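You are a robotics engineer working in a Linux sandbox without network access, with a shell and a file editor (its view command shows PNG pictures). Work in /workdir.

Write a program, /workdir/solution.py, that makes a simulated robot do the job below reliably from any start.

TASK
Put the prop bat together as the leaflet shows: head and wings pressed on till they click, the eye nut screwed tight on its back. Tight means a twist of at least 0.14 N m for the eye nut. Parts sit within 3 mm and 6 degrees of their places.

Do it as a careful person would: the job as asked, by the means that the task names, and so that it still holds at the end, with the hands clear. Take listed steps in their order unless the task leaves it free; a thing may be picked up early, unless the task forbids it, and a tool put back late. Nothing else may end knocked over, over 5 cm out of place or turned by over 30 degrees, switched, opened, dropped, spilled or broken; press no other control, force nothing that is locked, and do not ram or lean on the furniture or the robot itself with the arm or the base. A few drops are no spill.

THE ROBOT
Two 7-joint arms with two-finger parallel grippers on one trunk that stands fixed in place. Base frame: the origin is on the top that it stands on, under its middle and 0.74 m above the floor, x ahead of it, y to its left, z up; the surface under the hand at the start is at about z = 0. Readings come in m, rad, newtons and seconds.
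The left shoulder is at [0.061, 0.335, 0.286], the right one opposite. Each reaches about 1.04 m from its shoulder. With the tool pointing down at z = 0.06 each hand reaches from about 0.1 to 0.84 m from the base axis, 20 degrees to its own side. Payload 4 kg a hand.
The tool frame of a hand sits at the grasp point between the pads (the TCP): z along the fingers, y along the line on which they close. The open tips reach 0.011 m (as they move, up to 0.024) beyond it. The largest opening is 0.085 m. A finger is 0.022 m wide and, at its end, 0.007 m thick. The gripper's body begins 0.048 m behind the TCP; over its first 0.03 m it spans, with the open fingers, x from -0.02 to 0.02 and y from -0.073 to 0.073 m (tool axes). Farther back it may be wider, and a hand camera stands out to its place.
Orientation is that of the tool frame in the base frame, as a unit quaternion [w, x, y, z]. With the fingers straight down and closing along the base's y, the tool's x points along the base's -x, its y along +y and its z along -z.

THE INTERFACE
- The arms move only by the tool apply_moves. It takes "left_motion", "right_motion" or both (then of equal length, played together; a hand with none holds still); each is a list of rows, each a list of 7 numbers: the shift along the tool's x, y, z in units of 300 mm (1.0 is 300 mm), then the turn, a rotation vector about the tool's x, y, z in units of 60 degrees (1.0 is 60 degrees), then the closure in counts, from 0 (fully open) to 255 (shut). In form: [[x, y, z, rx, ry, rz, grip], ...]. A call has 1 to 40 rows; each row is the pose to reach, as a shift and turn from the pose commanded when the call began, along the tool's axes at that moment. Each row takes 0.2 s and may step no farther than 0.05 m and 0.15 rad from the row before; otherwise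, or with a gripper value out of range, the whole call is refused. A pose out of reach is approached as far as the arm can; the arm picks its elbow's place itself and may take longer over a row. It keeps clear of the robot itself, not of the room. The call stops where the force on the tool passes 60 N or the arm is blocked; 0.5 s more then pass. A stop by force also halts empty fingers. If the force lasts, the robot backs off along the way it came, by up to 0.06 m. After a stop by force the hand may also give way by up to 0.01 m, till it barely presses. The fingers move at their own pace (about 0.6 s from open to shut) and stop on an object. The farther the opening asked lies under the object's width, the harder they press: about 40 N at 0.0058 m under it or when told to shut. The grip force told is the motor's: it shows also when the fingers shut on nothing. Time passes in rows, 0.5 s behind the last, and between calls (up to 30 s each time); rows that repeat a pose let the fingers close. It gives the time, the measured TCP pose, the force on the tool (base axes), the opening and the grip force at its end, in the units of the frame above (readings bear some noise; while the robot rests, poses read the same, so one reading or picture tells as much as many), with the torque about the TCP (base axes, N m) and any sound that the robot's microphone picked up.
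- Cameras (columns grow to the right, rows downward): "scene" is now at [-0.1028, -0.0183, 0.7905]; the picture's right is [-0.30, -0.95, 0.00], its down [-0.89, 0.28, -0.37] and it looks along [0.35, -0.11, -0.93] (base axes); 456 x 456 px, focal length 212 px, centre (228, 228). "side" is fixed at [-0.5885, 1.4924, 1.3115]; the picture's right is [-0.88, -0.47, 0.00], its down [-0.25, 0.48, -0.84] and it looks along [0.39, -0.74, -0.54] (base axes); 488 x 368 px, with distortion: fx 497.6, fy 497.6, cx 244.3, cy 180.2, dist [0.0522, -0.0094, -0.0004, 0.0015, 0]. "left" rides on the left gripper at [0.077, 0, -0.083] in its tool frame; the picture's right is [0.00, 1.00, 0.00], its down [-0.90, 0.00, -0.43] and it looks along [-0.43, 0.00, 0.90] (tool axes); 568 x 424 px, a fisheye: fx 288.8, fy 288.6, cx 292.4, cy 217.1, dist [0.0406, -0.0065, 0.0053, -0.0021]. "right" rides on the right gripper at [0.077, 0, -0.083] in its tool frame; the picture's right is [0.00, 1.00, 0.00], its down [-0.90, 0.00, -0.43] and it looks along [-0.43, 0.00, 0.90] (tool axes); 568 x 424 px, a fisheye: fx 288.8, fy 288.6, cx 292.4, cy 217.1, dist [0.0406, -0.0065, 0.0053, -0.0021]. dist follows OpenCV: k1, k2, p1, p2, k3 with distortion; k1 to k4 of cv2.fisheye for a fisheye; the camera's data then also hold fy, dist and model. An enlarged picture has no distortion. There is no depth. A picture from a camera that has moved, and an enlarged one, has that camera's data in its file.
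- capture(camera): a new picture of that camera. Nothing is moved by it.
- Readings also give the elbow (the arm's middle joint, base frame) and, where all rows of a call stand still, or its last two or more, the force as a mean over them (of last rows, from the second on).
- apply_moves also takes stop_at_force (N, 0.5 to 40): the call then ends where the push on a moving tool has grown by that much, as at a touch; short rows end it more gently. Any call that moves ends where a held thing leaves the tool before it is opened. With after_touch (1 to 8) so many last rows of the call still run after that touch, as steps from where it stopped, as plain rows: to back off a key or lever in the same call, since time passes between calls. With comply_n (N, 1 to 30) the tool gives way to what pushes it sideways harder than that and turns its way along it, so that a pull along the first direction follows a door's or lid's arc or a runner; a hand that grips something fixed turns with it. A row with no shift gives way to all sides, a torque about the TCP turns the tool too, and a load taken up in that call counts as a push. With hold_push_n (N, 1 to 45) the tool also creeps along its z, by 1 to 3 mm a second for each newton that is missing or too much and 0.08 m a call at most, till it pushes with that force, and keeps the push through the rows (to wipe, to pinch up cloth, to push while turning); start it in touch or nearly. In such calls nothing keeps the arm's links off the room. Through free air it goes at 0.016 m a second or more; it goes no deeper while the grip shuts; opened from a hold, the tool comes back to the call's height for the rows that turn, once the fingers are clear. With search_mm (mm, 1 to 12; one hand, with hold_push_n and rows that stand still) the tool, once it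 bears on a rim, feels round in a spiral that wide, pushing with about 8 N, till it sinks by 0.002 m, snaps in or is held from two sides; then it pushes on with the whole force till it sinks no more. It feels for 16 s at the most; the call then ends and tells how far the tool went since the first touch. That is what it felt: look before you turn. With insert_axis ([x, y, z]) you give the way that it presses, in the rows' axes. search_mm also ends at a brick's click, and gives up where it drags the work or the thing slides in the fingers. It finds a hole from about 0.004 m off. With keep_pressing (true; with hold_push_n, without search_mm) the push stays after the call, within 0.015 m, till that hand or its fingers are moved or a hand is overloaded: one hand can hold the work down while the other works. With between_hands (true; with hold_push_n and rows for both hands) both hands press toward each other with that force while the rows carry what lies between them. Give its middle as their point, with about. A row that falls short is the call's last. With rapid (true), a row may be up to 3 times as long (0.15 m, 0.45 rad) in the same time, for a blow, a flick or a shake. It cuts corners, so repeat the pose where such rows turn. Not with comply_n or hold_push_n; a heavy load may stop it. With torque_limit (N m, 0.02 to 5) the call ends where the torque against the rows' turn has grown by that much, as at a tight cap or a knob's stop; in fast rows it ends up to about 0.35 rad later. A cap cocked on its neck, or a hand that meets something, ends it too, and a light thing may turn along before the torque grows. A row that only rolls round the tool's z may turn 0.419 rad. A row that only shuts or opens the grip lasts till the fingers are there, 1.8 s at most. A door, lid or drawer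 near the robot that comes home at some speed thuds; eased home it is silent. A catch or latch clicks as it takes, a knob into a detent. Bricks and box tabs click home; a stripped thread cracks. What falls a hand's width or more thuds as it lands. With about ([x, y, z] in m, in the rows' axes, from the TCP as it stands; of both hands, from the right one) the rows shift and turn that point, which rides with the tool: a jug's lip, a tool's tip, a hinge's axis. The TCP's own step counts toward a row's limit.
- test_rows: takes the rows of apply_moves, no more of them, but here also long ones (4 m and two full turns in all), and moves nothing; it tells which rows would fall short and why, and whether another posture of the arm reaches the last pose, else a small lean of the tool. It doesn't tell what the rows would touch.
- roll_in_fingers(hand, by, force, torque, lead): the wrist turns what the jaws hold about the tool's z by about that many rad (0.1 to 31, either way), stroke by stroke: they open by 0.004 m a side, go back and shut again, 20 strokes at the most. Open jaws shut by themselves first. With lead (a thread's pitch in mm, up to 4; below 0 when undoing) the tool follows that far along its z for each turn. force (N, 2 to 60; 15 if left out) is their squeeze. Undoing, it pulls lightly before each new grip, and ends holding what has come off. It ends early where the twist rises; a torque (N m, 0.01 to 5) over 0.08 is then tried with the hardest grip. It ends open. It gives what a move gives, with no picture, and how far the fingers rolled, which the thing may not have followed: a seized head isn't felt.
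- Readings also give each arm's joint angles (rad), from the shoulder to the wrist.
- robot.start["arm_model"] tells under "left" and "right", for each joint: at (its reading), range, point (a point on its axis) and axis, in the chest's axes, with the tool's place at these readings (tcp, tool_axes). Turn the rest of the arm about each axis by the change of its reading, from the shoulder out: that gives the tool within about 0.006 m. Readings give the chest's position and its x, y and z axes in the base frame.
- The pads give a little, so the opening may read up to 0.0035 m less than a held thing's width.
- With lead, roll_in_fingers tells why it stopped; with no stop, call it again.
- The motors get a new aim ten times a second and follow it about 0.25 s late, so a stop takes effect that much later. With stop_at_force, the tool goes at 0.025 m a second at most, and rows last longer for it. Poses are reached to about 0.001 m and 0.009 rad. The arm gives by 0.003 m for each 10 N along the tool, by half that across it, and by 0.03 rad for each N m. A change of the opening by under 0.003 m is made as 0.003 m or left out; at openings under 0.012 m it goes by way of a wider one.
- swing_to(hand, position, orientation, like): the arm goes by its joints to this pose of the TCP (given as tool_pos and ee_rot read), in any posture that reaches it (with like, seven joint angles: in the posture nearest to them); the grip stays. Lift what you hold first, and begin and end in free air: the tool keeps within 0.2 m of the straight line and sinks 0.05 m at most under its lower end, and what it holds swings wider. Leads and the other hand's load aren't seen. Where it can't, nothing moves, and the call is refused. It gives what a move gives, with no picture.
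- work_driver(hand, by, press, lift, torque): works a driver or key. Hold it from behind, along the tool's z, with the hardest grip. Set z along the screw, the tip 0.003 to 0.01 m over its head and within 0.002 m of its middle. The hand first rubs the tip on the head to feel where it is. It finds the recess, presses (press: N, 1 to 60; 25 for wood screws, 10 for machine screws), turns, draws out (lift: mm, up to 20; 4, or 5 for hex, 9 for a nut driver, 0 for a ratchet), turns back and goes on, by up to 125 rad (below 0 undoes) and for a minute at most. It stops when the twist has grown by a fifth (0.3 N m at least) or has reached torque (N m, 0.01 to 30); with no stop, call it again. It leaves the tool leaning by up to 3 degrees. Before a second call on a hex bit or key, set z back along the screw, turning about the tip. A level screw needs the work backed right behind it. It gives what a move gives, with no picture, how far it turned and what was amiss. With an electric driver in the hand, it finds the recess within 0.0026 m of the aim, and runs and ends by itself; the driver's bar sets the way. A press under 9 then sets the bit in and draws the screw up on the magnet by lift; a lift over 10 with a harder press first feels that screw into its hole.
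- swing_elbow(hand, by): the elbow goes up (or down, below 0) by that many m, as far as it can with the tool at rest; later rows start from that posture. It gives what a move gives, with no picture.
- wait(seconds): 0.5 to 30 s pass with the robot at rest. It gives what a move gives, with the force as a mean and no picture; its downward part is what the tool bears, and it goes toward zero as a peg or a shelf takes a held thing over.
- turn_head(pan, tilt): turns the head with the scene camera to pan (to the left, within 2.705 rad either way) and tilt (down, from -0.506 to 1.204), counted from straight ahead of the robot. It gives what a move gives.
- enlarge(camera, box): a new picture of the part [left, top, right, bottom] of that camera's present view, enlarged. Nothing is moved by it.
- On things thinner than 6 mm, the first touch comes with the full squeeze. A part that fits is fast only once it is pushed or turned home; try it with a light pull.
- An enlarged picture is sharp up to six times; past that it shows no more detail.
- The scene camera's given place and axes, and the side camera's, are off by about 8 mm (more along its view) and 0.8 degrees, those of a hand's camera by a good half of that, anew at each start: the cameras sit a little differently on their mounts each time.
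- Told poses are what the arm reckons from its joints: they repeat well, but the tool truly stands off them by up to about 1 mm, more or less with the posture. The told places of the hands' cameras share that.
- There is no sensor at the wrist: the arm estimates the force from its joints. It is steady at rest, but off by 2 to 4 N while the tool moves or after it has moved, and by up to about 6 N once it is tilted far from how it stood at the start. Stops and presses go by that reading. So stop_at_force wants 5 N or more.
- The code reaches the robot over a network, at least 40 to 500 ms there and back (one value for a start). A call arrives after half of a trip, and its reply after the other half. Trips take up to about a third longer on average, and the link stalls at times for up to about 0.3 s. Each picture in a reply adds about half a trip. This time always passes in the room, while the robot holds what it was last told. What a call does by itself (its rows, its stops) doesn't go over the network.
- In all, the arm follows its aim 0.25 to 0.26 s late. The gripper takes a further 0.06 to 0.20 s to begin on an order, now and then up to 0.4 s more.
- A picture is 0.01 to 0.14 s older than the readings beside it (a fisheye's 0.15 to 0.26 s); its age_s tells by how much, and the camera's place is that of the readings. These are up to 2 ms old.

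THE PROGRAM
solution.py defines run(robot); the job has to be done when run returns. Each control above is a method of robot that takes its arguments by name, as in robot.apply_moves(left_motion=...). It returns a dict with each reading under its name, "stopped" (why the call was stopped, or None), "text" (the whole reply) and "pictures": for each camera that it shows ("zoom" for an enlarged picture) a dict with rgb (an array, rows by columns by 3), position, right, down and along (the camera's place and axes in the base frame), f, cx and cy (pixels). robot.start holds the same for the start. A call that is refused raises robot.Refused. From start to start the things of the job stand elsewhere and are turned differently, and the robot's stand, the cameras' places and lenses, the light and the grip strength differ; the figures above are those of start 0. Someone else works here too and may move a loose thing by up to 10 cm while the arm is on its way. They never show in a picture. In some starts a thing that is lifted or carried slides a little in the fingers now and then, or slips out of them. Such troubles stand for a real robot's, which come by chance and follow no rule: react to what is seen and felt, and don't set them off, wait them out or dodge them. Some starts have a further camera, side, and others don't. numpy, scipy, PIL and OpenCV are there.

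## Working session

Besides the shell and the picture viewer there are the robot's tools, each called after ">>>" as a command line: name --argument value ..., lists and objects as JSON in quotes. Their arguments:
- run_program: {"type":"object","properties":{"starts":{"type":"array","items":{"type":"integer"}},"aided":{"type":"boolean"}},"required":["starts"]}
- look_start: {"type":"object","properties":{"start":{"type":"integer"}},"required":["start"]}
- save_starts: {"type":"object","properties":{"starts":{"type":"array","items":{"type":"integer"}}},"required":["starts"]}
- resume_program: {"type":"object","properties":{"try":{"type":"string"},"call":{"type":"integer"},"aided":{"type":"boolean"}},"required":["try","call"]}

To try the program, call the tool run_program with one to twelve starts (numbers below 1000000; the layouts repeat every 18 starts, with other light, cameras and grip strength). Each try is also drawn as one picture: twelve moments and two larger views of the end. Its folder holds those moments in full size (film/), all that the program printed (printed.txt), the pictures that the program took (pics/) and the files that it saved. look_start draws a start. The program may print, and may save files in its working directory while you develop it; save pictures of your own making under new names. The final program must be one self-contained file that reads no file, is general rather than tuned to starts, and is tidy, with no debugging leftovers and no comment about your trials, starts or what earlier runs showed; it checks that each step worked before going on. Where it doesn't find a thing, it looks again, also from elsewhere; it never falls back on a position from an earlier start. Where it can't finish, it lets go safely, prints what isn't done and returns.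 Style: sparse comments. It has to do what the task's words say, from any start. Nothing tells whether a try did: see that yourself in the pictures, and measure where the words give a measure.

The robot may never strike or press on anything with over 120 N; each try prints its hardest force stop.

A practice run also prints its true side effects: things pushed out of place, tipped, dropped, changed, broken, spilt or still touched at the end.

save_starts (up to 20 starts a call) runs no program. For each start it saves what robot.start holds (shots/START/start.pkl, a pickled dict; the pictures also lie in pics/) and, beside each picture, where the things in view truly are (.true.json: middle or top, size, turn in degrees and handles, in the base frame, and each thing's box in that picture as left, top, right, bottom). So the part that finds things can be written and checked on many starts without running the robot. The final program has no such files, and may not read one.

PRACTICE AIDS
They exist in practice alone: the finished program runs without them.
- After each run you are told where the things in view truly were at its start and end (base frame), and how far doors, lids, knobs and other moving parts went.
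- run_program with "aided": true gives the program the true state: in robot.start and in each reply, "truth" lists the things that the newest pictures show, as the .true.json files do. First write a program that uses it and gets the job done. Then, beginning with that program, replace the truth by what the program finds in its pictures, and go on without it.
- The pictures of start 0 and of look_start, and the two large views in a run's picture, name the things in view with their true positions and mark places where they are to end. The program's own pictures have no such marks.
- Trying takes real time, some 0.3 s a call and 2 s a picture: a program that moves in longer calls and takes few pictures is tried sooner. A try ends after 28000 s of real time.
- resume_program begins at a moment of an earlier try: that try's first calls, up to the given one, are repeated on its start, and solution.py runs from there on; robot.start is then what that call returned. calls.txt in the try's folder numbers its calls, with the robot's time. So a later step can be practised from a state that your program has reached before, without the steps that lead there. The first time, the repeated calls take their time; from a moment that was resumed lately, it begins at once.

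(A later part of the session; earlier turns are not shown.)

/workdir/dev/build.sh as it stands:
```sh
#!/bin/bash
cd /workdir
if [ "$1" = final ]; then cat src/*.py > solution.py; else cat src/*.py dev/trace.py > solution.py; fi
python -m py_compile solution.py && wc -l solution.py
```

```bash
cd /workdir; cat dev/x_reseat.py; cat dev/ed.py; cat dev/trace.py; cd dev; python pr.py head 042 | cut -c1-400
```

```text
def run(robot):
    a = Arm.__new__(Arm); a.robot, a.side, a.state, a.count, a.clicked = robot, 'left', robot.start, 255, False
    a.shoulder = np.array([0.061, 0.335, 0.286])
    def tell(tag):
        r = robot.enlarge(camera='left', box=[200, 150, 400, 350])
        t = {x['name']: x for x in r['truth']}
        print(tag, a.clicked, [(t[n]['centre'], t[n]['yaw'], t[n]['tilt']) for n in ('bat head', 'bat body') if n in t], np.round(a.pose[:3, 3] / MM, 1), a.reading('force'), round(a.gap / MM, 1))
    tell('start')
    a.nudge(MM * np.array([2.6, -0.7, 9.0])); tell('eased')
    if MODE == 'A':
        a.grip(0.052); tell('open')
        T = a.pose; T[:3, 3] = (0.3853, -0.2185, 0.092)
        a.settle(T); a.grip(0); tell('gripped')
        a.press(a.pose[:3, 3], 30, 0.022); tell('pressed')
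        a.grip(0.052); tell('open')
    else:
        for k in range(5):
            a.nudge(5 * MM * UP); tell('up')
def sub(f,a,b,n=1):
    f=f if '/' in f else __import__('glob').glob(f'/workdir/src/{f}_*.py')[0]
    s=open(f).read(); assert s.count(a)>=1,(f,a); open(f,'w').write(s.replace(a,b) if n==0 else s.replace(a,b,n))
def between(f,a,b,new):
    f=f if '/' in f else __import__('glob').glob(f'/workdir/src/{f}_*.py')[0]
    s=open(f).read(); i=s.index(a); j=s.index(b,i+1) if b else len(s); open(f,'w').write(s[:i]+new+s[j:])

# ---- development only: tracing
import pickle as _pk, time as _time, traceback as _tb, zlib as _zl
np.set_printoptions(precision=1, suppress=True, linewidth=220)
_F = open('trace.txt', 'w'); _G = open('moves.txt', 'w'); _S = dict(n=0, depth=0, truth={}, pic=0, fits=[], job=None)
_NM = {'body':'bat body','head':'bat head','left wing':'left bat wing','right wing':'right bat wing','eye nut':'eye nut'}
_MID = {'head':[5.3,0,24.7],'eye nut':[0,0,18.7],'body':[-1.6,0,42],'left wing':[-4.3,63.5,7.7],'right wing':[-4.3,-63.5,7.7]}
def _log(*a): print(f"{_S['n']:4d}", ' ' * _S['depth'], *a, file=_F, flush=True)
class _Rec:
    def __init__(s, r): s.__dict__['r'] = r
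    def __getattr__(s, n):
        v = getattr(s.r, n)
        if n in ('start', 'Refused'): return v
        def f(**kw):
            _S['n'] += 1
            try: o = v(**kw)
            except s.r.Refused as e: _log('REFUSED', n, str(e)[:200]); raise
            if n in ('capture', 'enlarge'):
                _S['pic'] += 1; _S['truth'] = {t['name']: t for t in o.get('truth') or []}
            elif n == 'test_rows':
                if 'every row' not in o['text']:
                    a = _S['job'].arms['right_motion' in kw]; r = np.array(list(kw.values())[0][-1])
                    _log('TEST', o['text'][:260].replace('\n', ' '), a.reading('joint angles'), a.joints(a.pose), a.joints(a.pose @ pose(r[:3] * 0.3, r[3:6] * 60 * DEG)))
            else:
                x = [l for l in o['text'].split('\n') if 'heard' in l or 'out of reach' in l]
                for sd in ('left', 'right'):
                    if sd + '_motion' in kw or kw.get('hand') == sd:
                        print(_S['n'], n[:5], sd[0], len(kw.get(sd + '_motion', [])), 'p', np.array(o[sd + '_tool_pos']) / MM, 'F', np.array(o[sd + '_force']), 'T', np.array(o[sd + '_torque']) * 10,
                              'gap', round(o[sd + '_finger_gap'] / MM, 1), 'q', np.array(o[sd + '_joint angles']), file=_G, flush=True)
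                if o['stopped'] or x: _log('EVENT', n, str(o['stopped'])[:150], x, [round(o[k + '_finger_gap'] / MM, 1) for k in ('left', 'right')])
            return o
        return f
def _err(name, T):
    t = _S['truth'].get(_NM[name])
    if not t or T is None: return ''
    c = carry(T, np.array([_MID[name]]) * MM)[0]
    return f"err {(c - t['centre']) / MM} yaw {wrap(yaw_of(T) - t['yaw'] * DEG) / DEG:.1f} tilt {np.arccos(np.clip(T[2,2],-1,1)) / DEG:.1f}/{t['tilt']}"
def _p(T): return 'None' if T is None else f'{T[:3,3] / MM} y{yaw_of(T) / DEG:.0f} t{np.arccos(np.clip(T[2,2],-1,1)) / DEG:.0f}'
def _wrap(cls, name, before=None, after=None):
    old = getattr(cls, name)
    def new(*a, **k):
        if before: _log(name, before(*a, **k))
        _S['depth'] += 1
        try: r = old(*a, **k)
        except Setback as e:
            _S['depth'] -= 1
            if not hasattr(e, 'told'): e.told = 1; _log('SETBACK in', name, e)
            raise
        _S['depth'] -= 1
        if after: _log(name, '->', after(r, *a, **k))
        return r
    setattr(cls, name, new)
_fit = fit
def fit(sights, T, doubt, *a, **k):
    r = _fit(sights, T, doubt, *a, **k); _S['last'] = r
    _S.setdefault('q', []).append(f'{r.matched:.2f}/{r.seen:.2f}')
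    p, sh = sights[0]
    _S['fits'].append(dict(n=_S['n'], pic=_S['pic'], camera=p.camera, hidden=_zl.compress(np.packbits(p.hidden).tobytes()), guess=T, doubt=doubt, args=a, kw=k, result=tuple(r),
                           lens={x: y for x, y in p.data.items() if x != 'rgb'}, uv=outline(p, sh, r.pose)[1].astype(np.float16), points=len(sh.points), truth=_S['truth']))
    _S.setdefault('rgb', {}).setdefault(_S['pic'], cv2.imencode('.png', p.data['rgb'])[1]) if len(sights) == 1 else None
    return r
def _q():
    q = _S.pop('q', []); return f"pic {_S['pic']} q " + ' '.join(q)
def _st(arm): return f"z {arm.pose[2,3] / MM:.1f} F {arm.reading('force')} gap {arm.gap / MM:.1f} g {float(arm.reading('gripper_force')):.0f}"
_wrap(Job, "scan", lambda s, st, *a: (st, a))
_wrap(Arm, 'calibrate', None, lambda r, s: f'{s.calibrated} {_q()}')
_wrap(Job, 'examine', None, lambda r, s, arm, part, guess, *a: f'{part.name} {r.merit:.2f} {_p(r.pose)} {_q()} {_err(part.name, r.pose)}')
_wrap(Job, 'step', lambda s, m: f"{m.part.name} {m.arm.side} g{[g is m.grasp for g in m.part.grasps].index(True)} " + (f'seat {m.seat}' if m.seat is not None else '> ' + _p(m.place)))
_wrap(Arm, 'held_fast', None, lambda r, s: r)
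_wrap(Job, 'nut_heading', None, lambda r, s, p: f'{r} {_q()}')
_wrap(Job, 'take', None, lambda r, s, part, arm, g: 'None' if not r else f"{_st(arm)} off {(part.held @ g.pose)[:3,3] / MM} {turn_of(part.held @ g.pose) / DEG} q3 {arm.reading('joint angles')[2]:.1f}")
_lih = Job.look_in_hand
def _ih(s, arm, part, **k):
    held = part.held; _S.pop('q', 0); _lih(s, arm, part, **k); r = part.held
    if k: _log('on_peg', part.name, f'askew {apart(arm.pose @ r, s.body.pose @ part.seat)[1] / DEG:.1f} felt {(arm.pose @ r - s.body.pose @ part.seat)[:3, 3] / MM}')
    c = pose((0, 0, tip_reach(arm.gap) - 5 * MM)); D = inv(c) @ r @ inv(held) @ c
    _log('in_hand ->', f'{_q()} moved {D[:3,3] / MM} {turn_of(D) / DEG} {_err(part.name, arm.pose @ r)} gap {arm.gap / MM:.1f}')
Job.look_in_hand = _ih
_wrap(Job, 'line_up', None, lambda r, s, arm, part, g, seat: f"{_q()} body {_err('body', s.body.pose)} off {(arm.pose[:3,3] - r[:3,3]) / MM} home z {r[2,3] / MM:.1f} {_st(arm)}")
_wrap(Job, 'slip_on', None, lambda r, s, arm, home: f'off {(arm.pose[:3,3] - home[:3,3]) / MM}')
_wrap(Arm, 'nudge', None, lambda r, s, shift, *a, **k: f'{np.asarray(shift) / MM} {_st(s)}')
_wrap(Job, 'twist', None, lambda r, s, arm, held, a: f"{a / DEG:.0f} along {r / DEG:.1f} sum {s.turned / TURN:.2f} {_q()} {_st(arm)} Tz {arm.reading('torque')[2]:.2f} " + ' '.join(f"{n[:3]} {t['yaw']} {np.array(t['centre']) / MM}" for n, t in _S['truth'].items() if n in ('eye nut', 'bat body')))
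for _n in ('travel', 'follow', 'swing', 'rise'): _wrap(Arm, _n)
def _timed(name):
    old = getattr(Planner, name)
    def new(s, *a):
        t = _time.process_time(); r = old(s, *a); t = _time.process_time() - t
        if t > 6 or (r is None and name == 'next_move'): _log('NOPLAN' if r is None else 'SLOW', name, [getattr(x, 'name', x) for x in a], f'{t:.0f}s')
        return r
    setattr(Planner, name, new)
_timed('next_move'); _timed('body_move')
_wrap(Arm, 'touch_down', None, lambda r, s, *a, **k: f'pads at {carry(r, pad_points(s.gap))[:, 2].min() / MM:.1f}')
_wrap(Job, 'press_on'); _wrap(Job, 'screw_on')
_wrap(Job, 'lose', lambda s, p: p.name); _wrap(Job, 'free', lambda s, p, a: (p.name, p.remedies)); _wrap(Job, 'drag', lambda s, p, a, t, sh: f'{p.name} {a.side} {_p(t)} {sh / MM}')
def _vb(r, s):
    T = s.body.pose; own = with_robot(np.zeros(CELLS), [a.shoulder for a in s.arms]); q = _q()
    P = np.vstack([carry(T @ p.seat, p.shape.points) for p in s.parts[1:4]])
    gap = min((norm(P[:, :2] - a.shoulder[:2], axis=1).min() - 0.047) for a in s.arms)
    return f"{_p(T)} {q} base gap {gap / MM:.0f} mast {(norm(P[:, :2], axis=1).min() - 0.049) / MM:.0f} {_err('body', T)}" + (f' nut {s.nut_heading(r)}' if s.tight else '')
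_wrap(Job, 'view_bat', None, _vb)
_asm = Job.assemble
def _as(s):
    try: _asm(s)
    except Exception: _log('Error', _tb.format_exc()); raise
Job.assemble = _as
def _snap(s):
    return dict(arms=[{k: (dict(v, rgb=np.zeros_like(v['rgb'])) if k == 'lens' else {a: b for a, b in v.items() if a.startswith(('left', 'right'))} if k == 'state' else v) for k, v in a.__dict__.items() if k != 'robot'} for a in s.arms],
                parts=[dict(pose=p.pose, merit=p.merit, mounted=p.mounted, mishaps=p.mishaps.copy()) for p in s.parts], heights=s.planner.heights, floor=s.planner.floor)
_step = Job.step
def _stp(s, *a):
    _S.setdefault('snaps', {})[_S['n']] = _zl.compress(_pk.dumps(_snap(s))); _pk.dump(_S['snaps'], open('snaps.pkl', 'wb')); return _step(s, *a)
Job.step = _stp
_RESUME = None
def _restore(s, r):
    import base64
    d = _pk.loads(_zl.decompress(base64.b64decode(_RESUME)))
    s.arms = [Arm.__new__(Arm) for _ in range(2)]
    for a, v in zip(s.arms, d['arms']): a.__dict__.update(v); a.robot = r
    s.parts = make_parts(); s.body, s.nut = s.parts[0], s.parts[-1]; s.tight = False; s.turned = 0.0; s.near = -0.2; s.views = []; s.searches = 0
    for p, v in zip(s.parts, d['parts']): p.__dict__.update(v)
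    s.planner = Planner(s.arms, s.parts); s.planner.heights, s.planner.floor = d['heights'], d['floor']; s.survey = lambda: None
_init = Job.__init__
def _i(s, r): (_restore if _RESUME else _init)(s, r); _S['job'] = s
Job.__init__ = _i
_run = run
def run(robot):
    t0 = _time.process_time()
    try: _run(_Rec(robot))
    except Exception: _log(_tb.format_exc()); print(_tb.format_exc()[-400:])
    j = _S['job']; _log('END', [(p.name, p.mounted) for p in j.parts[1:]], j.tight, f"cpu {_time.process_time() - t0:.0f} pics {_S['pic']}")
    _pk.dump(dict(fits=_S['fits'], rgb=_S.get('rgb'), heights=j.planner.heights.astype(np.float16), floor=j.planner.floor), open('fits.pkl', 'wb'))
042:51 h lg0 tilt [2] dabs 6.7/3 | 6.0/4 5.7/6 5.3/9 4.3/10 3.8/12 3.6/13 0.1/9
042:52 h lg0 tilt [0] dabs 6.4/4 | 5.6/6 5.1/9 4.2/10 3.8/12 3.5/14 -0.7/9
042:54 h lg0 tilt [1] dabs 5.9/4 | 5.4/5 4.9/8 4.0/9 3.6/9 3.0/13 2.7/15 -0.8/12
042:58 h lg0 tilt [5] dabs 6.7/5 | 6.2/5 5.8/8 5.5/9 5.1/9 4.4/11 4.1/10 3.3/13 2.7/14 0.2/12 0.0/14 -0.2/17 -1.2/17
042:60 h rg1 tilt [0] dabs 6.3/5 | 6.0/8 5.4/10 5.2/11 4.1/13 3.4/15 2.9/12 -0.3/10
042:63 h lg0 tilt [2] dabs 6.4/3 | 5.9/7 5.3/10 4.2/8 3.7/13 2.5/8 0.2/8
```

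```bash
cd /workdir; cat src/a_math.py src/b_shapes.py src/c_vision.py
```

```text
"""Assembles the prop bat: head, left wing, right wing, eye nut."""
import copy
from collections import namedtuple

import cv2
import numpy as np
from numpy.linalg import inv, norm
from scipy import ndimage
from scipy.spatial import ConvexHull
from scipy.spatial.transform import Rotation

MM = 1e-3
DEG = np.pi / 180
UP = np.array([0.0, 0.0, 1.0])

Fit = namedtuple('Fit', 'pose matched seen')
Find = namedtuple('Find', 'pose merit')
Grasp = namedtuple('Grasp', 'pose width opening mounts cost swivel', defaults=[None])


class Setback(Exception):
    """A step did not work out and may be tried again."""


# ---------------------------------------------------------------- poses

def pose(at=(0, 0, 0), turn=(0, 0, 0)):
    T = np.eye(4)
    T[:3, :3] = Rotation.from_rotvec(turn).as_matrix()
    T[:3, 3] = at
    return T


def frame(x, y, z, at):
    T = np.eye(4)
    T[:3, :3] = Rotation.from_matrix(np.column_stack([x, y, z])).as_matrix()
    T[:3, 3] = at
    return T


def flat(x, y, yaw, z=0.0):
    return pose((x, y, z), (0, 0, yaw))


def about(point, turn):
    return pose(point, turn) @ pose(np.negative(point))


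def raised(T, dz):
    return pose((0, 0, dz)) @ T


def carry(T, points):
    return points @ np.swapaxes(T[..., :3, :3], -1, -2) + T[..., None, :3, 3]


def turn_of(T):
    return Rotation.from_matrix(T[..., :3, :3]).as_rotvec()


def yaw_of(T):
    return np.arctan2(T[1, 0], T[0, 0])


def wrap(angle):
    return (angle + np.pi) % (2 * np.pi) - np.pi


def unit(v):
    return np.asarray(v, float) / norm(v)


def apart(A, B):
    return norm(A[:3, 3] - B[:3, 3]), norm(turn_of(inv(A) @ B))


def blend(A, B, share):
    D = inv(A) @ B
    return A @ pose(D[:3, 3] * share, turn_of(D) * share)


FINGERS_DOWN = pose(turn=(np.pi, 0, 0))


# ---------------------------------------------------------------- shapes (mm)

def box(x, y, z):
    return np.array([[a, b, c] for a in x for b in y for c in z], float)


def ball(centre, radii, n=20):
    u, v = np.meshgrid(np.arange(n) * 2 * np.pi / n, np.linspace(-1, 1, n // 2 + 1)[1:-1] * np.pi / 2)
    points = np.c_[(np.cos(u) * np.cos(v)).ravel(), (np.sin(u) * np.cos(v)).ravel(), np.sin(v).ravel()]
    return centre + np.vstack([points, UP, -UP]) * radii


def rod(a, b, radius, n=12):
    axis = unit(np.subtract(b, a))
    u = unit(np.cross(axis, UP if abs(axis[2]) < 0.9 else [0, 1, 0]))
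    t = np.arange(n) * 2 * np.pi / n
    rim = radius * (np.outer(np.cos(t), u) + np.outer(np.sin(t), np.cross(axis, u)))
    return np.vstack([a + rim, b + rim])


def mirrored(hulls):
    return [h * [1, -1, 1] for h in hulls]


class Shape:
    """A union of convex hulls. Only the first ones are looked for in pictures: `extra` ones can hide their outline,
    `pale` ones stay behind it."""

    def __init__(self, hulls, extra=(), pale=(), dark=True, spots=()):
        self.dark, self.spots = dark, [h * MM for h in spots]
        self.shown, self.hiding = len(hulls), len(hulls) + len(extra)
        self.hulls = [h * MM for h in [*hulls, *extra, *pale]]
        self.points = np.vstack(self.hulls)
        self.middle = (self.points.min(0) + self.points.max(0)) / 2
        self.radius = norm(self.points - self.middle, axis=1).max()
        ends, faces = [], []
        for points in self.hulls[:self.shown]:
            hull = ConvexHull(points)
            normal = hull.equations[:, :3]
            for j in range(3):
                other = hull.neighbors[:, j]
                keep = (other > np.arange(len(other))) & ((normal * normal[other]).sum(1) < 0.99999)
                ends.append(points[hull.simplices[keep][:, [(j + 1) % 3, (j + 2) % 3]]])
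                faces.append(np.stack([normal[keep], normal[other[keep]]], 1))
        self.ends, self.faces = np.vstack(ends), np.vstack(faces)

    def centre(self, T):
        return carry(T, self.middle[None])[0]


def body_hulls():
    side = [box((4.7, 11.1), (27.8, 34.1), (53, 66.7)),
            rod((-32, 7, 55.3), (-49.8, 16.9, 54), 2), rod((-49.8, 16.9, 54), (-59.7, 14, 50), 2)]
    return [ball((-4, 0, 58), (38.6, 19.7, 17.7), 28), box((20, 57.3), (-8.8, 8.8), (46, 51.2)),
            box((-0.6, 16.6), (-39.3, 39.3), (51.8, 57.2)), box((45.7, 52), (-3.1, 3.1), (47, 60.6)),
            rod((-12, 0, 65), (-12, 0, 76.8), 7.9, 24), rod((-12, 0, 70), (-12, 0, 82.7), 2.8, 16),
            *side, *mirrored(side)]


def head_shape():
    ear = np.vstack([ball((-1.2, 10.1, 33.5), (3.6, 7.9, 6.8), 8), ball((-1.2, 15.4, 49.2), 0.4, 6)])
    eye = ball((13.2, 7.4, 27), 3, 10)
    return Shape([box((-7.7, 7.7), (-7.7, 7.7), (0, 11.1)), ball((1.9, 0, 22.3), (14.9, 16, 13), 24),
                  ball((15.8, 0, 18.6), (8, 7.5, 6), 16), ear, eye, *mirrored([ear, eye])], spots=[eye, *mirrored([eye])])


def wing_hulls():
    def skin(*corners):
        return np.array([[x, y, z] for x, y in corners for z in (0, 2.1)])

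    edge = [(-33.8, 8.3), (-25.8, 28.5), (-25.4, 39.5), (-29.9, 49.1), (-43.7, 61.3), (-28.2, 70.9), (-22, 80.7),
            (-24.4, 93.3), (-28.9, 103.8), (-10.1, 103.5), (-1.6, 107.3), (4.4, 114.4), (11.4, 135), (28.5, 99.2)]
    root, elbow, wrist = (2.2, 8), (8.9, 29.7), (29.1, 60.1)
    ribs = [(wrist, (37.1, 59.4)), (wrist, (-44.3, 61.1)), (wrist, (-28.8, 104.1)), (wrist, (26.8, 99.9)),
            ((26.8, 99.9), (10.3, 134.5))]
    hulls = [box((-7.7, 7.7), (-7.7, 7.7), (0, 15.3)), skin(edge[0], root, elbow), skin(edge[0], wrist, elbow),
             rod((*root, 2.8), (*elbow, 2.8), 4.4), rod((*elbow, 2.8), (*wrist, 2.8), 4.4)]
    hulls += [skin(wrist, a, b) for a, b in zip(edge, edge[1:])]
    return hulls + [rod((*a, 1.5), (*b, 1.5), 1.7, 8) for a, b in ribs]


def nut_hulls():
    def section(angle):
        t = np.arange(12) * np.pi / 6
        r = 11.4 + 3 * np.cos(t)
        return np.c_[r * np.cos(angle), 3 * np.sin(t), 21.5 + r * np.sin(angle)]

    ring = [np.vstack([section(a), section(a + np.pi / 9)]) for a in np.arange(18) * np.pi / 9]
    return [rod((0, 0, 0), (0, 0, 7.6), 8.5, 24), *ring]


def tip_reach(gap):
    """How far the finger tips stand beyond the TCP at this opening (m)."""
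    return np.sqrt(0.0575 ** 2 - (gap / 2 - 0.0057) ** 2) - 0.0332


def fingers(gap):
    h, t = gap / 2 / MM, tip_reach(gap) / MM + 0.4
    y = (h, h + 6.6)
    pad = np.vstack([box((-10.85, 10.85), y, (t - 37.3, t - 4.4)), box((-9.6, 9.6), y, (t - 1.3,)),
                     box((-6.4, 6.4), y, (t,))])
    links = [np.vstack([box((-8, 8), (h + 6, h + 13), (t - 5,)), box((-8, 8), (h + 6, h + 17), (t - 40,))]),
             np.vstack([box((-20, 20), (h + 0.5, h + 15), (t - 58,)), box((-20, 20), (6, 68), (-76,)),
                        box((-14, 14), (h + 1, h + 33), (t - 39, t - 56))])]
    palm = np.vstack([box((-20, 20), (-33, 33), (-60,)), rod((0, 0, -72), (0, 0, -90), 38)])
    return Shape([pad, *mirrored([pad])], [*links, *mirrored(links), palm])


def hand_points(gap):
    """Points on the finger tips, and on the rest of the hand up to the wrist (m)."""
    def pair(*offsets):
        return [sign * offset for offset in offsets for sign in (-1, 1)]

    h, t = gap / 2 / MM, tip_reach(gap) / MM
    wide = 65 + h / 5
    tips = box((-11, 0, 11), pair(h, h + 12), (t, t - 18))
    rest = [box((-14, 14), pair(h + 17), (t - 30,)), box((-14, 14), pair(h + 28), (t - 40,)),
            box((-16, 0, 16), pair(h / 2 + 45), (-45,)), box((-20, 0, 20), pair(wide, wide / 2), (-68,)),
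            box((60, 80, 98), (-22, 0, 22), (-78,)), box((98,), (-22, 22), (-115,)), box((80,), (-45, 0, 45), (-140, -165)),
            box((-55,), (-25, 0, 25), (-80, -120)), rod((0, 0, -100), (0, 0, -150), 47, 12),
            rod((0, 0, -200), (0, 0, -250), 48, 8), rod((0, 0, -295), (0, 0, -340), 55, 8)]
    return tips * MM, np.vstack(rest) * MM


def pad_points(*gaps):
    """The corners of the finger tips at these openings (m)."""
    return np.vstack([box((-0.011, 0.011), (-y, y), (tip_reach(gap),)) for gap in gaps for y in (gap / 2, gap / 2 + 0.007)])


# ---------------------------------------------------------------- pictures

# How far to either side of an outline its edge is looked for, round after round (mm).
FINE = (1.5, 1, 1, 0.6, 0.6)
CLOSE = (2.5, 1.5, 1, 0.6, 0.6)
USUAL = (4, 4, 2.5, 2.5, *FINE)
WIDE = (8, 8, 6, 4, 4, *CLOSE)


class Picture:
    def __init__(self, data, camera):
        self.data, self.camera = data, camera
        self.size = data['rgb'].shape[:2]
        self.log = np.log(cv2.GaussianBlur(data['rgb'].astype(np.float32), (0, 0), 1.0) + 12)
        self.hidden = np.zeros(self.size, bool)
        self.ground = np.ones(self.size, bool)

    def project(self, points):
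        return project(self.data, self.camera, points)

    def per_metre(self, point):
        return self.data['f'] / norm(point - self.camera[:3, 3])

    def cover(self, hulls, T, grow=0):
        mask = np.zeros(self.size, np.uint8)
        for hull in hulls:
            corners = np.round(self.project(carry(T, hull)).clip(-2e4, 2e4) * 16).astype(np.int32)
            cv2.fillConvexPoly(mask, cv2.convexHull(corners), 1, cv2.LINE_8, 4)
        return cv2.dilate(mask, np.ones((2 * int(grow) + 1,) * 2, np.uint8)) > 0

    def without(self, shape, T, margin=2 * MM):
        """A copy in which this shape hides what lies behind it."""
        other = copy.copy(self)
        other.hidden = self.hidden | self.cover(shape.hulls, T, 2 + margin * self.per_metre(shape.centre(T)))
        return other


def camera_of(data):
    return frame(*(data[key] for key in ('right', 'down', 'along', 'position')))


def project(lens, camera, points):
    p = carry(inv(camera), points)
    xy = p[..., :2] / np.maximum(p[..., 2:], 1e-3)
    if lens.get('model') == 'fisheye':
        r = norm(xy, axis=-1, keepdims=True) + 1e-12
        t = np.arctan(r)
        xy = xy / r * t * np.polyval([*lens['dist'][::-1], 1], t * t)
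    return xy * [lens['f'], lens.get('fy', lens['f'])] + [lens['cx'] - 0.5, lens['cy'] - 0.5]


def sample(image, uv, outside=0):
    return cv2.remap(image.astype(np.float32), np.ascontiguousarray(uv, np.float32), None, cv2.INTER_LINEAR,
                     borderMode=cv2.BORDER_CONSTANT, borderValue=(outside,) * 3)


def gradient(image):
    return np.stack([cv2.Sobel(image, cv2.CV_32F, *way) for way in ((1, 0), (0, 1))], -1) / 8


def outline(picture, shape, T, count=260):
    """Points of the shape's silhouette, their pixels and the outward directions there."""
    eye = carry(inv(T), picture.camera[None, :3, 3])[0]
    facing = np.einsum('ijk,ik->ij', shape.faces, eye - shape.ends[:, 0]) > 0
    rim = facing[:, 0] != facing[:, 1]
    ends, outward = shape.ends[rim], shape.faces[rim].sum(1)
    chord = np.diff(picture.project(carry(T, ends)), axis=1)[:, 0]
    length = norm(chord, axis=1) + 1e-9
    run = np.cumsum(length)
    at = (np.arange(3 * count) + 0.5) * run[-1] / (3 * count)
    k = np.searchsorted(run, at)
    points = ends[k, 1] + ((run[k] - at) / length[k])[:, None] * (ends[k, 0] - ends[k, 1])
    uv = picture.project(carry(T, points))
    normal = chord[k][:, ::-1] * [1, -1] / length[k, None]
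    normal *= np.sign(((picture.project(carry(T, points + 1e-4 * outward[k])) - uv) * normal).sum(1))[:, None]
    keep = sample(picture.cover(shape.hulls[:shape.hiding], T), (uv + 2 * normal)[None])[0] < 0.5
    keep[0] |= not keep.any()
    return points[keep], uv[keep], normal[keep]


def in_view(picture, shape, T):
    """The share of the shape's outline that the picture can show."""
    points = carry(T, outline(picture, shape, T)[0])
    weight = 1 / np.array([picture.per_metre(point) for point in points])
    return np.average(sample(picture.hidden, picture.project(points)[None], 1)[0] < 0.5, weights=weight)


def find_edges(picture, uv, normal, width, dark):
    """Offset and strength of the best edge within `width` pixels along each normal."""
    steps = np.arange(-width - 4, width + 4.01, 0.5)
    profile = sample(picture.log, uv[:, None] + steps[:, None] * normal[:, None], np.nan)
    slope = np.nan_to_num(2 * ndimage.gaussian_filter1d(profile, 2.0, axis=1, order=1))
    light = slope.mean(-1)
    colour = ((slope - light[..., None]) ** 2).sum(-1)
    strength = np.sqrt(light ** 2 + 9 * colour) * (np.where(light > 0, 1, 0.25) if dark else 1)
    peak = (strength >= np.roll(strength, 1, 1)) & (strength >= np.roll(strength, -1, 1)) & (abs(steps) <= width)
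    score = strength * peak * np.exp(-0.75 * (steps / width) ** 2)
    k, row = score.argmax(1).clip(1, len(steps) - 2), np.arange(len(uv))
    a, b, c = (strength[row, k + j] for j in (-1, 0, 1))
    return steps[k] + (0.25 * (a - c) / np.minimum(a - 2 * b + c, -1e-9)).clip(-0.5, 0.5), b * (score.max(1) > 0)


def fit(sights, T, doubt, widths=USUAL, pivot=None):
    """Fits the pose T to the outlines in (picture, shape) pairs.
    `doubt` says how far T may be off along and about the pivot's axes (mm, degrees)."""
    pivot = pose(sights[0][1].centre(T)) if pivot is None else pivot
    first, state = inv(pivot) @ T, np.zeros(6)
    for width in widths:
        H = np.diag(1 / np.square(np.multiply(doubt, [MM] * 3 + [DEG] * 3)))
        g = -H @ state
        matched = seen = total = 0
        for picture, shape in sights:
            points, uv, normal = outline(picture, shape, T)
            total += len(uv)
            free = sample(picture.hidden, uv[None], 1)[0] < 0.5
            if free.sum() < 8:
                continue
            points, uv, normal = points[free], uv[free], normal[free]
            scale = picture.per_metre(carry(T, points).mean(0))
            pixels = max(2.5, width * MM * scale)
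            offset, strength = find_edges(picture, uv, normal, pixels, shape.dark)
            moved = [pivot @ pose(s[:3], s[3:]) @ first for s in state + 1e-5 * np.eye(6)]
            J = ((picture.project(carry(np.array(moved), points)) - uv) * normal).sum(-1).T / 1e-5
            weight = np.minimum(strength / 0.03, 1) / (1 + (offset / (0.3 * pixels)) ** 2)
            weight /= 12 * (0.08 * MM * scale + 0.2) ** 2
            H += J.T @ (J * weight[:, None])
            g += J.T @ (weight * offset)
            matched += np.sum((abs(offset) < 0.4 * MM * scale + 0.6) & (strength > 0.02))
            seen += len(uv)
        state += np.linalg.solve(H, g)
        T = pivot @ pose(state[:3], state[3:]) @ first
    return Fit(T, matched / max(seen, 1), seen / total)


def best_fit(picture, shape, T, doubt, widths, pivot=None):
    """Like fit, but starts again from close by where the outline has caught on inner edges."""
    best = fit([(picture, shape)], T, doubt, widths, pivot)
    for way in np.vstack([picture.camera[:3, :2].T, -picture.camera[:3, :2].T]) * [1, 1, 0]:
        if 0.3 < best.matched < 0.85:
            other = fit([(picture, shape)], pose(1.5 * MM * way) @ best.pose, doubt, widths[-6:], pivot)
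            best = other if other.matched > best.matched + 0.05 else best
    return best


def spots_agree(picture, shape, T):
    """1 if the shape's red spots show just where this pose has them, down to 0.5 if not at all."""
    if not shape.spots:
        return 1.0
    red = (picture.log[..., 0] - picture.log[..., 1] > 0.65) & picture.cover(shape.hulls, T)
    pixel = (MM * picture.per_metre(T[:3, 3])) ** 2
    wrong = np.count_nonzero(red & ~picture.cover(shape.spots, T, 1.5 * pixel ** 0.5))
    for spot in shape.spots:
        centre, outward = carry(T, spot).mean(0), T[:3, :3] @ unit(spot.mean(0) - shape.hulls[1].mean(0))
        due = picture.cover([spot], T)
        if outward @ unit(picture.camera[:3, 3] - centre) > 0.3 and due.any() and not picture.hidden[due].any():
            wrong += max(0.3 * due.sum() - red[due].sum(), 0)
    return 1 - 0.5 * min(wrong / pixel / 12, 1)


def stands_free(picture, shape, T, tint):
    """1 if plain table shows all round the shape, less among clutter or on wood."""
    scale = MM * picture.per_metre(shape.centre(T))
    around = picture.cover(shape.hulls, T, 9 * scale) & ~picture.cover(shape.hulls, T, 2.5 * scale) & ~picture.hidden
    slope = norm(gradient(cv2.GaussianBlur(picture.log.mean(-1), (0, 0), 0.4 * scale)), axis=-1) * scale
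    edgy, warm = (np.count_nonzero(mask & around) / max(around.sum(), 1)
                  for mask in (slope > 0.06, warmth(picture) > tint + 0.04))
    return min(1.2 - 1.5 * edgy, 1.25 - warm, 1)


def search(picture, shape, rests, centre, reach):
    """Matches the shape's outline in each rest and heading within `reach` of a place on the table.
    Gives the best find of each rest."""
    cell = shape.radius / 22
    n, margin, sectors = int(reach / cell) + 1, 36, 16
    ticks = np.arange(-n - margin, n + margin + 1) * cell
    eye = picture.camera[:3, 3]

    def gather(images, places):
        places = np.round(places).astype(int).clip(-margin, margin) + margin
        return sum(im[v:v + 2 * n + 1, u:u + 2 * n + 1] for im, (u, v) in zip(images, places)) / len(places)

    found = []
    for rest in rests:
        middle = shape.centre(rest)
        origin = np.r_[centre[:2], middle[2]]
        uv = picture.project(origin + np.stack([*np.meshgrid(ticks, ticks), np.zeros((len(ticks),) * 2)], -1))
        blurred = cv2.GaussianBlur(picture.log.mean(-1), (0, 0), 0.3 + 0.4 * cell * picture.per_metre(origin))
        slope = np.nan_to_num(gradient(sample(blurred, uv, np.nan)))
        size = norm(slope, axis=-1)
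        weight = np.clip((size - 0.012) / 0.03, 0, 1) * (sample(picture.hidden, uv, 1) < 0.5)
        ground = sample(picture.ground, uv)
        answers = []
        for angle in np.arange(sectors) * 2 * np.pi / sectors:
            agree = slope @ np.float32([np.cos(angle), np.sin(angle)]) / (size + 1e-6)
            agree = (agree.clip(0) if shape.dark else agree) ** 6 * weight
            answers.append(cv2.GaussianBlur(cv2.dilate(agree, np.ones((3, 3))), (0, 0), 0.8))
        to_pixels = (picture.project(origin + cell * np.eye(3)[:2]) - picture.project(origin[None])).T
        best = Find(None, 0.0)
        for yaw in np.arange(0, 360, 8) * DEG:
            T = flat(*centre[:2], yaw) @ flat(*-middle[:2], 0) @ rest
            points, _, normal = outline(picture, shape, T, 50)
            ray = carry(T, points) - eye
            at = (eye + ray * (middle[2] - eye[2]) / ray[:, 2:] - origin)[:, :2] / cell
            normal = normal @ to_pixels
            normal /= norm(normal, axis=1, keepdims=True) + 1e-12
            sector = np.round(np.arctan2(normal[:, 1], normal[:, 0]) * sectors / (2 * np.pi)).astype(int) % sectors
            around = (at * 1.15 + 6 * MM / cell * normal)[::3]
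            score = gather([answers[s] for s in sector], at) * gather([ground] * len(around), around).clip(0, 0.4) / 0.4
            v, u = np.unravel_index(score.argmax(), score.shape)
            if score[v, u] > best.merit and len(points) > 15:
                best = Find(pose(((u - n) * cell, (v - n) * cell, 0)) @ T, float(score[v, u]))
        found.append(best)
    return found


def likeliest(finds):
    return max(finds, key=lambda find: find.merit)


def warmth(picture):
    return cv2.GaussianBlur(picture.log[..., 0] - picture.log[..., 2], (0, 0), 1.3)


def bare_table(picture, tint):
    """The pixels that show the table top, which has this warmth, or the blue tape on it."""
    off, light = warmth(picture) - tint, picture.log.mean(-1)
    table = (abs(off) < 0.025) & ~picture.hidden
    if table.sum() < 500:
        return np.zeros(picture.size, bool)
    usual = abs(light - np.median(light[table]) + 0.08) < 0.32
    tape = ndimage.binary_opening((off < -0.2) & usual, np.ones((3, 3)))
    labels = ndimage.label(table & usual | ndimage.binary_dilation(tape, np.ones((9, 9))) & ~picture.hidden)[0]
    return (labels > 0) & (np.bincount(labels.ravel()) > 3000)[labels]
```

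```bash
cd /workdir; cat src/d_room.py src/g_plan.py
```

```text
# ---------------------------------------------------------------- the table as a map of heights

CELL, CORNER, CELLS = 5 * MM, np.array([-0.25, -1.1]), (230, 440)
GRID = CORNER + CELL * np.indices(CELLS).transpose(1, 2, 0)


def cell_of(points):
    return tuple(((points[..., k] - CORNER[k]) / CELL + 0.5).astype(int).clip(0, CELLS[k] - 1) for k in (0, 1))


def footprint(points):
    mask = np.zeros(CELLS, np.uint8)
    corners = np.round((points[:, 1::-1] - CORNER[::-1]) / CELL * 16).astype(np.int32)
    return cv2.fillConvexPoly(mask, cv2.convexHull(corners), 1, cv2.LINE_8, 4) > 0


def widened(layer, cells):
    return cv2.dilate(layer.astype(np.float32), cv2.getStructuringElement(cv2.MORPH_ELLIPSE, (2 * cells + 1,) * 2))


def with_hulls(heights, hulls, T=np.eye(4)):
    for points in hulls:
        points = carry(T, points)
        heights = np.maximum(heights, footprint(points) * points[:, 2].max())
    return heights


def carve(views):
    """Takes for an obstacle whatever the views did not see the table through; the leaflets lean back.
    Gives the heights and the cells that show bare table."""
    def votes(z, masks):
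        points = np.dstack([GRID, np.full(CELLS, z)])
        return np.sum([sample(mask, view.project(points)) > 0.5 for view, mask in zip(views, masks)], 0)

    grounds = [view.ground for view in views]
    bare = votes(0, grounds) >= np.maximum(0.5 * votes(0, [~view.hidden for view in views]), 1)
    top = GRID[ndimage.binary_opening(bare, np.ones((7, 7)))]
    table = ndimage.binary_erosion(footprint(np.vstack([top, top + [1, 0]])), np.ones((7, 7)), border_value=1)
    solid = ndimage.binary_opening(~bare & table, np.ones((3, 3)))
    heights = solid * 0.09
    leaflets = ndimage.binary_opening(solid, np.ones((31, 1)))
    depth = np.cumsum(leaflets, 0)
    slope = np.where(leaflets, 0.02 + 2.75 * CELL * (depth - np.maximum.accumulate(depth * ~leaflets, 0)), np.inf)
    grounds = [ndimage.binary_erosion(mask, np.ones((5, 5))) for mask in grounds]
    for z in np.arange(0.09, 0.27, 0.02):
        solid &= votes(z, grounds) == 0
        heights[solid] = z + 0.02
    return np.minimum(heights, slope), table & (heights == 0)


def with_robot(heights, shoulders):
    """Puts the robot's own mast and arm bases into the map."""
    for place in [np.zeros(3), *shoulders]:
        heights = heights * (norm(GRID - place[:2], axis=-1) > 0.09)
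    mast = [rod((0, 0, 0), (0, 0, 72), 56, 24), box((-100, 77), (-35, 35), (0, 110)), rod((-5, 0, 0), (-50, 0, 350), 25)]
    bases = [rod(p * [1, 1, 0], p + 0.05 * UP, 0.054, 24) for p in shoulders]
    return with_hulls(heights, [h * MM for h in mast] + bases)


class Obstacles:
    """Says how near sets of points come to the things on the table: 0 is well clear, infinite is a clash."""

    def __init__(self, heights):
        self.layers = [(widened(heights, 5), 0.25), (widened(heights, 2), 2.0), (heights, np.inf)]

    def cost(self, T, points, slack=4 * MM):
        p = carry(T, points)
        cells, z = cell_of(p), np.maximum(p[..., 2], 1e-4) if slack == 0 else p[..., 2] - slack
        return np.max([np.where((layer[cells] > z).any(-1), price, 0) for layer, price in self.layers], 0)

    def hand_cost(self, T, opening):
        tips, rest = hand_points(opening)
        return np.maximum(self.cost(T, tips, 0), self.cost(T, rest))

    def bare(self, T, points):
        return ~(self.layers[0][0][cell_of(carry(T, points))] > 0).any(-1)


# ---------------------------------------------------------------- planning

HOVER = 0.06
STROKE = np.linspace(0, np.pi, 7)
Move = namedtuple('Move', 'part arm grasp place seat')


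def tool_cost(arms, T, opening, obstacles):
    """What it costs each arm to work at these tool poses; the arms are the last axis."""
    strain = np.stack([arm.strain(T) + 0.3 * arm.strain(raised(T, HOVER)) for arm in arms], -1)
    possible = np.isfinite(strain).any(-1)
    strain[possible] += obstacles.hand_cost(T[possible], opening)[:, None]
    return strain


def hold_costs(arms, part, poses, obstacles, laying=False):
    """Costs of taking the part from the table or `laying` it there, by pose, arm and grasp."""
    costs = np.full((len(poses), 2, len(part.grasps)), np.inf)
    for k, grasp in enumerate(part.grasps):
        T = poses @ grasp.pose
        clear = (carry(T, pad_points(grasp.width, grasp.opening))[..., 2].min(-1) > -1 * MM) & (abs(T[:, 2, 1]) < 0.45)
        clear &= T[:, 2, 2] < -0.4
        costs[clear, :, k] = tool_cost(arms, T[clear], grasp.opening, obstacles) + 0.3 * (1 + T[clear, 2, 2:3])
        if laying and grasp.swivel is not None and part.pose[2, 2] < 0:
            upright = poses[:, 2, 2] > 0.999
            costs[upright, :, k] = tool_cost(arms, poses[upright, None] @ grasp.swivel[::8], grasp.opening, obstacles).max(1)
        costs[..., k] += grasp.cost
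    return costs + 0.15 * part.mishaps ** 2


def seats(part, body_pose):
    """The poses in which the part may go onto the body; only the nut has a choice."""
    yaws = np.zeros(1) if part.push else np.arange(0, 180, 15) * DEG
    return (body_pose @ part.seat)[..., None, :, :] @ link(2, yaws)


def mount_costs(arms, part, body_poses, obstacles):
    """Costs of fitting the part, by pose of the body, seat, arm and grasp."""
    goals = seats(part, body_poses)
    costs = np.full(goals.shape[:-2] + (2, len(part.grasps)), np.inf)
    for k, grasp in enumerate(part.grasps):
        if grasp.mounts:
            T = goals @ grasp.pose
            if part.push:
                costs[..., k] = tool_cost(arms, T, grasp.opening, obstacles) + grasp.cost
            else:
                sweep = tool_cost(arms, T[..., None, :, :] @ link(2, STROKE), 0.04, obstacles).max(-2)
                rolls = np.stack([arm.joints(T)[..., 6] for arm in arms], -1)
                costs[..., k] = np.where(rolls > 0, sweep, np.inf)
    return costs + 0.15 * part.mishaps ** 2


def spots(floor, near, reach, step, turn):
    """Upright poses over the free table."""
    every = int(round(step / CELL))
    places = GRID[::every, ::every][floor[::every, ::every]]
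    places = places[(norm(places - near[:2], axis=1) < reach) & (places[:, 0] > 0.1)]
    poses = link(2, np.tile(np.arange(0, 360, turn) * DEG, (len(places), 1)))
    poses[..., :2, 3] = places[:, None]
    return poses.reshape(-1, 4, 4)


def cheapest_transfer(poses, holding, finish):
    """poses[0] is where the part lies and the others are where it may be set down; `finish` is the cost of ending
    at each. Gives the cost, arm, grasp and pose of the first of up to three transfers."""
    value = finish[1:]
    for _ in range(2):
        onward = (holding[1:] + value[:, None, None]).min(0, initial=np.inf)
        value = np.minimum(finish[1:], (holding[1:] + onward).min((1, 2)) + 1.5)
    total = holding[0] + holding[1:] + (value + 1.5 * norm(poses[1:, :2, 3] - poses[0, :2, 3], axis=1))[:, None, None] + 1.5
    if not np.isfinite(total).any():
        return np.inf, None, None, None
    place, arm, grasp = np.unravel_index(total.argmin(), total.shape)
    return total.min(), arm, grasp, poses[1 + place]


class Planner:
    def __init__(self, arms, parts):
        self.arms, self.parts, self.body = arms, parts, parts[0]
        self.map(np.zeros(CELLS), np.zeros(CELLS, bool))

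    def map(self, heights, bare):
        self.heights = with_robot(heights, [arm.shoulder for arm in self.arms])
        self.floor = ndimage.binary_erosion(bare & (self.heights == 0), np.ones((13, 13)))

    def trim(self, part):
        """The map errs on the safe side: takes a cell off the things round the part."""
        near = norm(GRID - part.pose[:2, 3], axis=-1) < 0.12
        self.heights = np.where(near, ndimage.grey_erosion(self.heights, 3), self.heights)

    def obstacles(self, leave_out=(), finished=False):
        """The things on the table; with `finished`, the bat takes the room that it will take in the end."""
        heights = self.heights
        for part in self.parts:
            if self.where(part) is not None and part not in leave_out:
                heights = with_hulls(heights, part.shape.hulls, self.where(part))
            if finished and part.push:
                heights = with_hulls(heights, part.shape.hulls, self.body.pose @ part.seat)
        return Obstacles(heights)

    def where(self, part):
        if part.mounted:
            return None if self.body.pose is None else self.body.pose @ part.seat
        return part.pose

    def bat(self):
        return [part for part in self.parts if part.mounted or part is self.body]

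    def next_move(self, part, ahead=False):
        """Either the grasp and seat that fit the part, or a place to set it down on the way there, or None.
        Planning `ahead` leaves the part where it can be taken beside the finished bat."""
        fitting = mount_costs(self.arms, part, self.body.pose, self.obstacles([part, *self.bat()]))
        now, later = self.obstacles([part]), self.obstacles([part], True)
        here = part.laid(part.pose)
        here = here if abs(here[2, 3] - part.pose[2, 3]) < 3 * MM else part.pose
        present = hold_costs(self.arms, part, here[None], now)[0]
        if not np.isfinite(present).any():
            return None
        lying = [part.laid(flat(*-here[:2, 3], 0) @ here)] * bool(here[2, 2] < 0.95)
        for rests, near, reach in ((lying, self.body.pose, 0.6), (part.rests, here, 0.2)):
            poses = spots(self.floor, near[:3, 3], reach, 0.04, 30)
            poses = np.concatenate([poses, *(poses @ rest for rest in rests)])
            poses = np.concatenate([here[None], poses[later.bare(poses, part.rim)]])
            holding = hold_costs(self.arms, part, poses, later, True)
            if not ahead:
                holding[0] = present
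            direct = np.where(poses[:, 2, 2, None, None] > 0.95, holding + fitting.min(0), np.inf)
            finish = direct.min((1, 2)) + norm(poses[:, :2, 3] - self.body.pose[:2, 3], axis=1)
            holding[0] = present
            cost, arm, grasp, target = cheapest_transfer(poses, holding, finish)
            if cost < finish[0]:
                return Move(part, self.arms[arm], part.grasps[grasp], target, None)
            if np.isfinite(finish[0]):
                arm, grasp = np.unravel_index(direct[0].argmin(), direct[0].shape)
                return Move(part, self.arms[arm], part.grasps[grasp], None, fitting[:, arm, grasp].argmin())
        return None

    def drag_move(self, part):
        """The arm, tool pose and shift with which the shut fingers best pull a hemmed-in part into the open."""
        obstacles, (x, y, z) = self.obstacles([part]), part.shape.centre(part.pose)
        headings = np.arange(0, 360, 30) * DEG
        tools = np.array([flat(x, y, yaw, z) @ FINGERS_DOWN @ link(1, lean * DEG, -tip_reach(0))
                          for yaw in headings for lean in (0, 20, -20, 40, -40)])
        ways = np.array([[pose(length * np.array([np.cos(a), np.sin(a), 0])) for length in (0, 0.02, 0.04)]
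                         for a in headings])
        outcome = hold_costs(self.arms, part, ways[:, -1] @ part.pose, obstacles).min((1, 2)).clip(max=10)
        outcome += 30 * (obstacles.layers[1][0][cell_of(carry(ways @ part.pose, part.rim))] > 0).mean((1, 2))
        outcome += 20 * ~self.floor[cell_of(ways[:, -1, :3, 3] + [x, y, 0])]
        total = tool_cost(self.arms, ways[:, :, None] @ tools, 0, obstacles).max(1) + outcome[:, None, None]
        way, tool, arm = np.unravel_index(total.argmin(), total.shape)
        return (self.arms[arm], tools[tool], ways[way, -1, :3, 3]) if np.isfinite(total.min()) else None

    def body_move(self, blocked=None):
        """The shortest move of the bat that leaves room for all that goes on it and round a part that it blocks
        or may hide. None if it is best left where it is."""
        body, fixed = self.body, Obstacles(self.heights)
        wanted = [part for part in self.parts[1:] if not part.mounted]
        rim = np.vstack([carry(part.seat, part.rim) for part in self.bat()])
        dragged = (0, 7, 14, 21, 28) if wanted else (0,)  # tightening the nut turns the bat along

        def costs(poses):
            total = np.zeros(len(poses))
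            for part in self.parts[1:4]:
                swept = [fixed.cost(poses @ link(2, -yaw * DEG) @ part.seat, part.rim) for yaw in dragged]
                total += swept[0] + np.max(swept, 0)
            for part in wanted:
                possible = np.isfinite(total)
                total[possible] += mount_costs(self.arms, part, poses[possible], fixed).min((1, 2, 3), initial=np.inf)
            if blocked:
                place = body.pose[:3, 3] if blocked.pose is None else blocked.shape.centre(blocked.pose)
                room = norm((carry(poses, rim) - place)[..., :2], axis=-1).min(-1)
                total += 200 * (blocked.shape.radius + 0.065 - room).clip(0)
            return total

        here = costs(body.pose[None])[0]
        if here < (1.5 if len(self.bat()) == 1 else 4):
            return None
        others = self.obstacles(self.bat())
        poses = spots(self.floor, body.pose[:3, 3], 0.2, 0.02, 20)
        poses = np.concatenate([body.pose[None], poses[others.cost(poses, rim, 0) < 1]])
        finish = costs(poses) + 10 * norm(poses[:, :2, 3] - body.pose[:2, 3], axis=1) + 0.3 * abs(
            turn_of(inv(body.pose) @ poses)[:, 2])
        for part in wanted:
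            if part.pose is not None:
                finish += 15 * (0.16 - norm(poses[:, :2, 3] - part.pose[:2, 3], axis=1)).clip(0)
        holding, winged = hold_costs(self.arms, body, poses, others), [part for part in self.parts[2:4] if part.mounted]
        holding[0] = hold_costs(self.arms, body, poses[:1], self.obstacles([body, *winged]))[0]
        cost, arm, grasp, target = cheapest_transfer(poses, holding, finish)
        return Move(body, self.arms[arm], body.grasps[grasp], target, None) if cost < here + 1 + 20 * bool(blocked) else None
```

```bash
cd /workdir; dev/build.sh; cat dev/seat.py dev/sm.py; awk 'length>120{print FILENAME": "FNR": "length}' src/*.py
```

```text
1814 solution.py
from fv import *
import sys
for run in sys.argv[1:]:
  for d in sorted(glob.glob(f'/workdir/runs/{int(run):03d}_start*'),key=lambda d:int(d.split('start')[1])):
    D=pickle.load(open(d+'/fits.pkl','rb')); out=[]
    for n,seat in (('bat head',(49,0,52)),('left bat wing',(8,31,58)),('right bat wing',(8,-31,58))):
        L=[f['truth'] for f in D['fits'] if n in f['truth'] and 'bat body' in f['truth'] and f['truth'][n]['centre'][2]>0.06][-25:]
        if not L or 'True), (\'eye' not in open(d+'/trace.txt').read()[-300:]: continue
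        E=np.array([[*(carry(inv(truepose(t['bat body'])),np.array([t[n]['centre']]))[0]/MM-np.add(seat,MID[n])),wrap((t[n]['yaw']-t['bat body']['yaw'])*DEG)/DEG,t[n]['tilt']] for t in L])
        out.append(n[:5]+str(np.round(np.median(E,0),1)))
    print(d.split('/')[-1],*out)
# summary of a run: sm.py run [pattern]
import sys,glob,re
pat=re.compile(sys.argv[2] if len(sys.argv)>2 else 'SETBACK|NOPLAN|REFUSED|END|Error|EVENT.*(force|block|reach|thud|crack|left the)')
for d in sorted(glob.glob(f'/workdir/runs/{int(sys.argv[1]):03d}_start*'),key=lambda d:int(d.split('start')[1])):
    print('##',d.split('/')[-1])
    try: L=open(d+'/trace.txt').read().split('\n')
    except Exception as e: print(e); continue
    last=None;k=0
    for l in L:
        if pat.search(l):
            key=re.sub(r'^\s*\d+\s+','',l)
            if key==last: continue
            last=key;k+=1
            if k<=int(sys.argv[3] if len(sys.argv)>3 else 8) or 'END' in l: print(re.sub(r' +',' ',l)[:230].replace("[('head', True), ('left wing', True), ('right wing', True), ('eye nut', True)]",'ALL'))
src/b_shapes.py: 66: 122
src/b_shapes.py: 121: 124
src/b_shapes.py: 129: 124
src/d_room.py: 57: 121
src/e_arm.py: 55: 124
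src/e_arm.py: 64: 121
src/f_parts.py: 82: 122
src/f_parts.py: 86: 121
src/f_parts.py: 109: 123
src/g_plan.py: 28: 125
src/g_plan.py: 72: 124
src/g_plan.py: 191: 125
src/h_job.py: 74: 121
src/h_job.py: 191: 122
src/h_job.py: 398: 124
src/h_job.py: 434: 121
```

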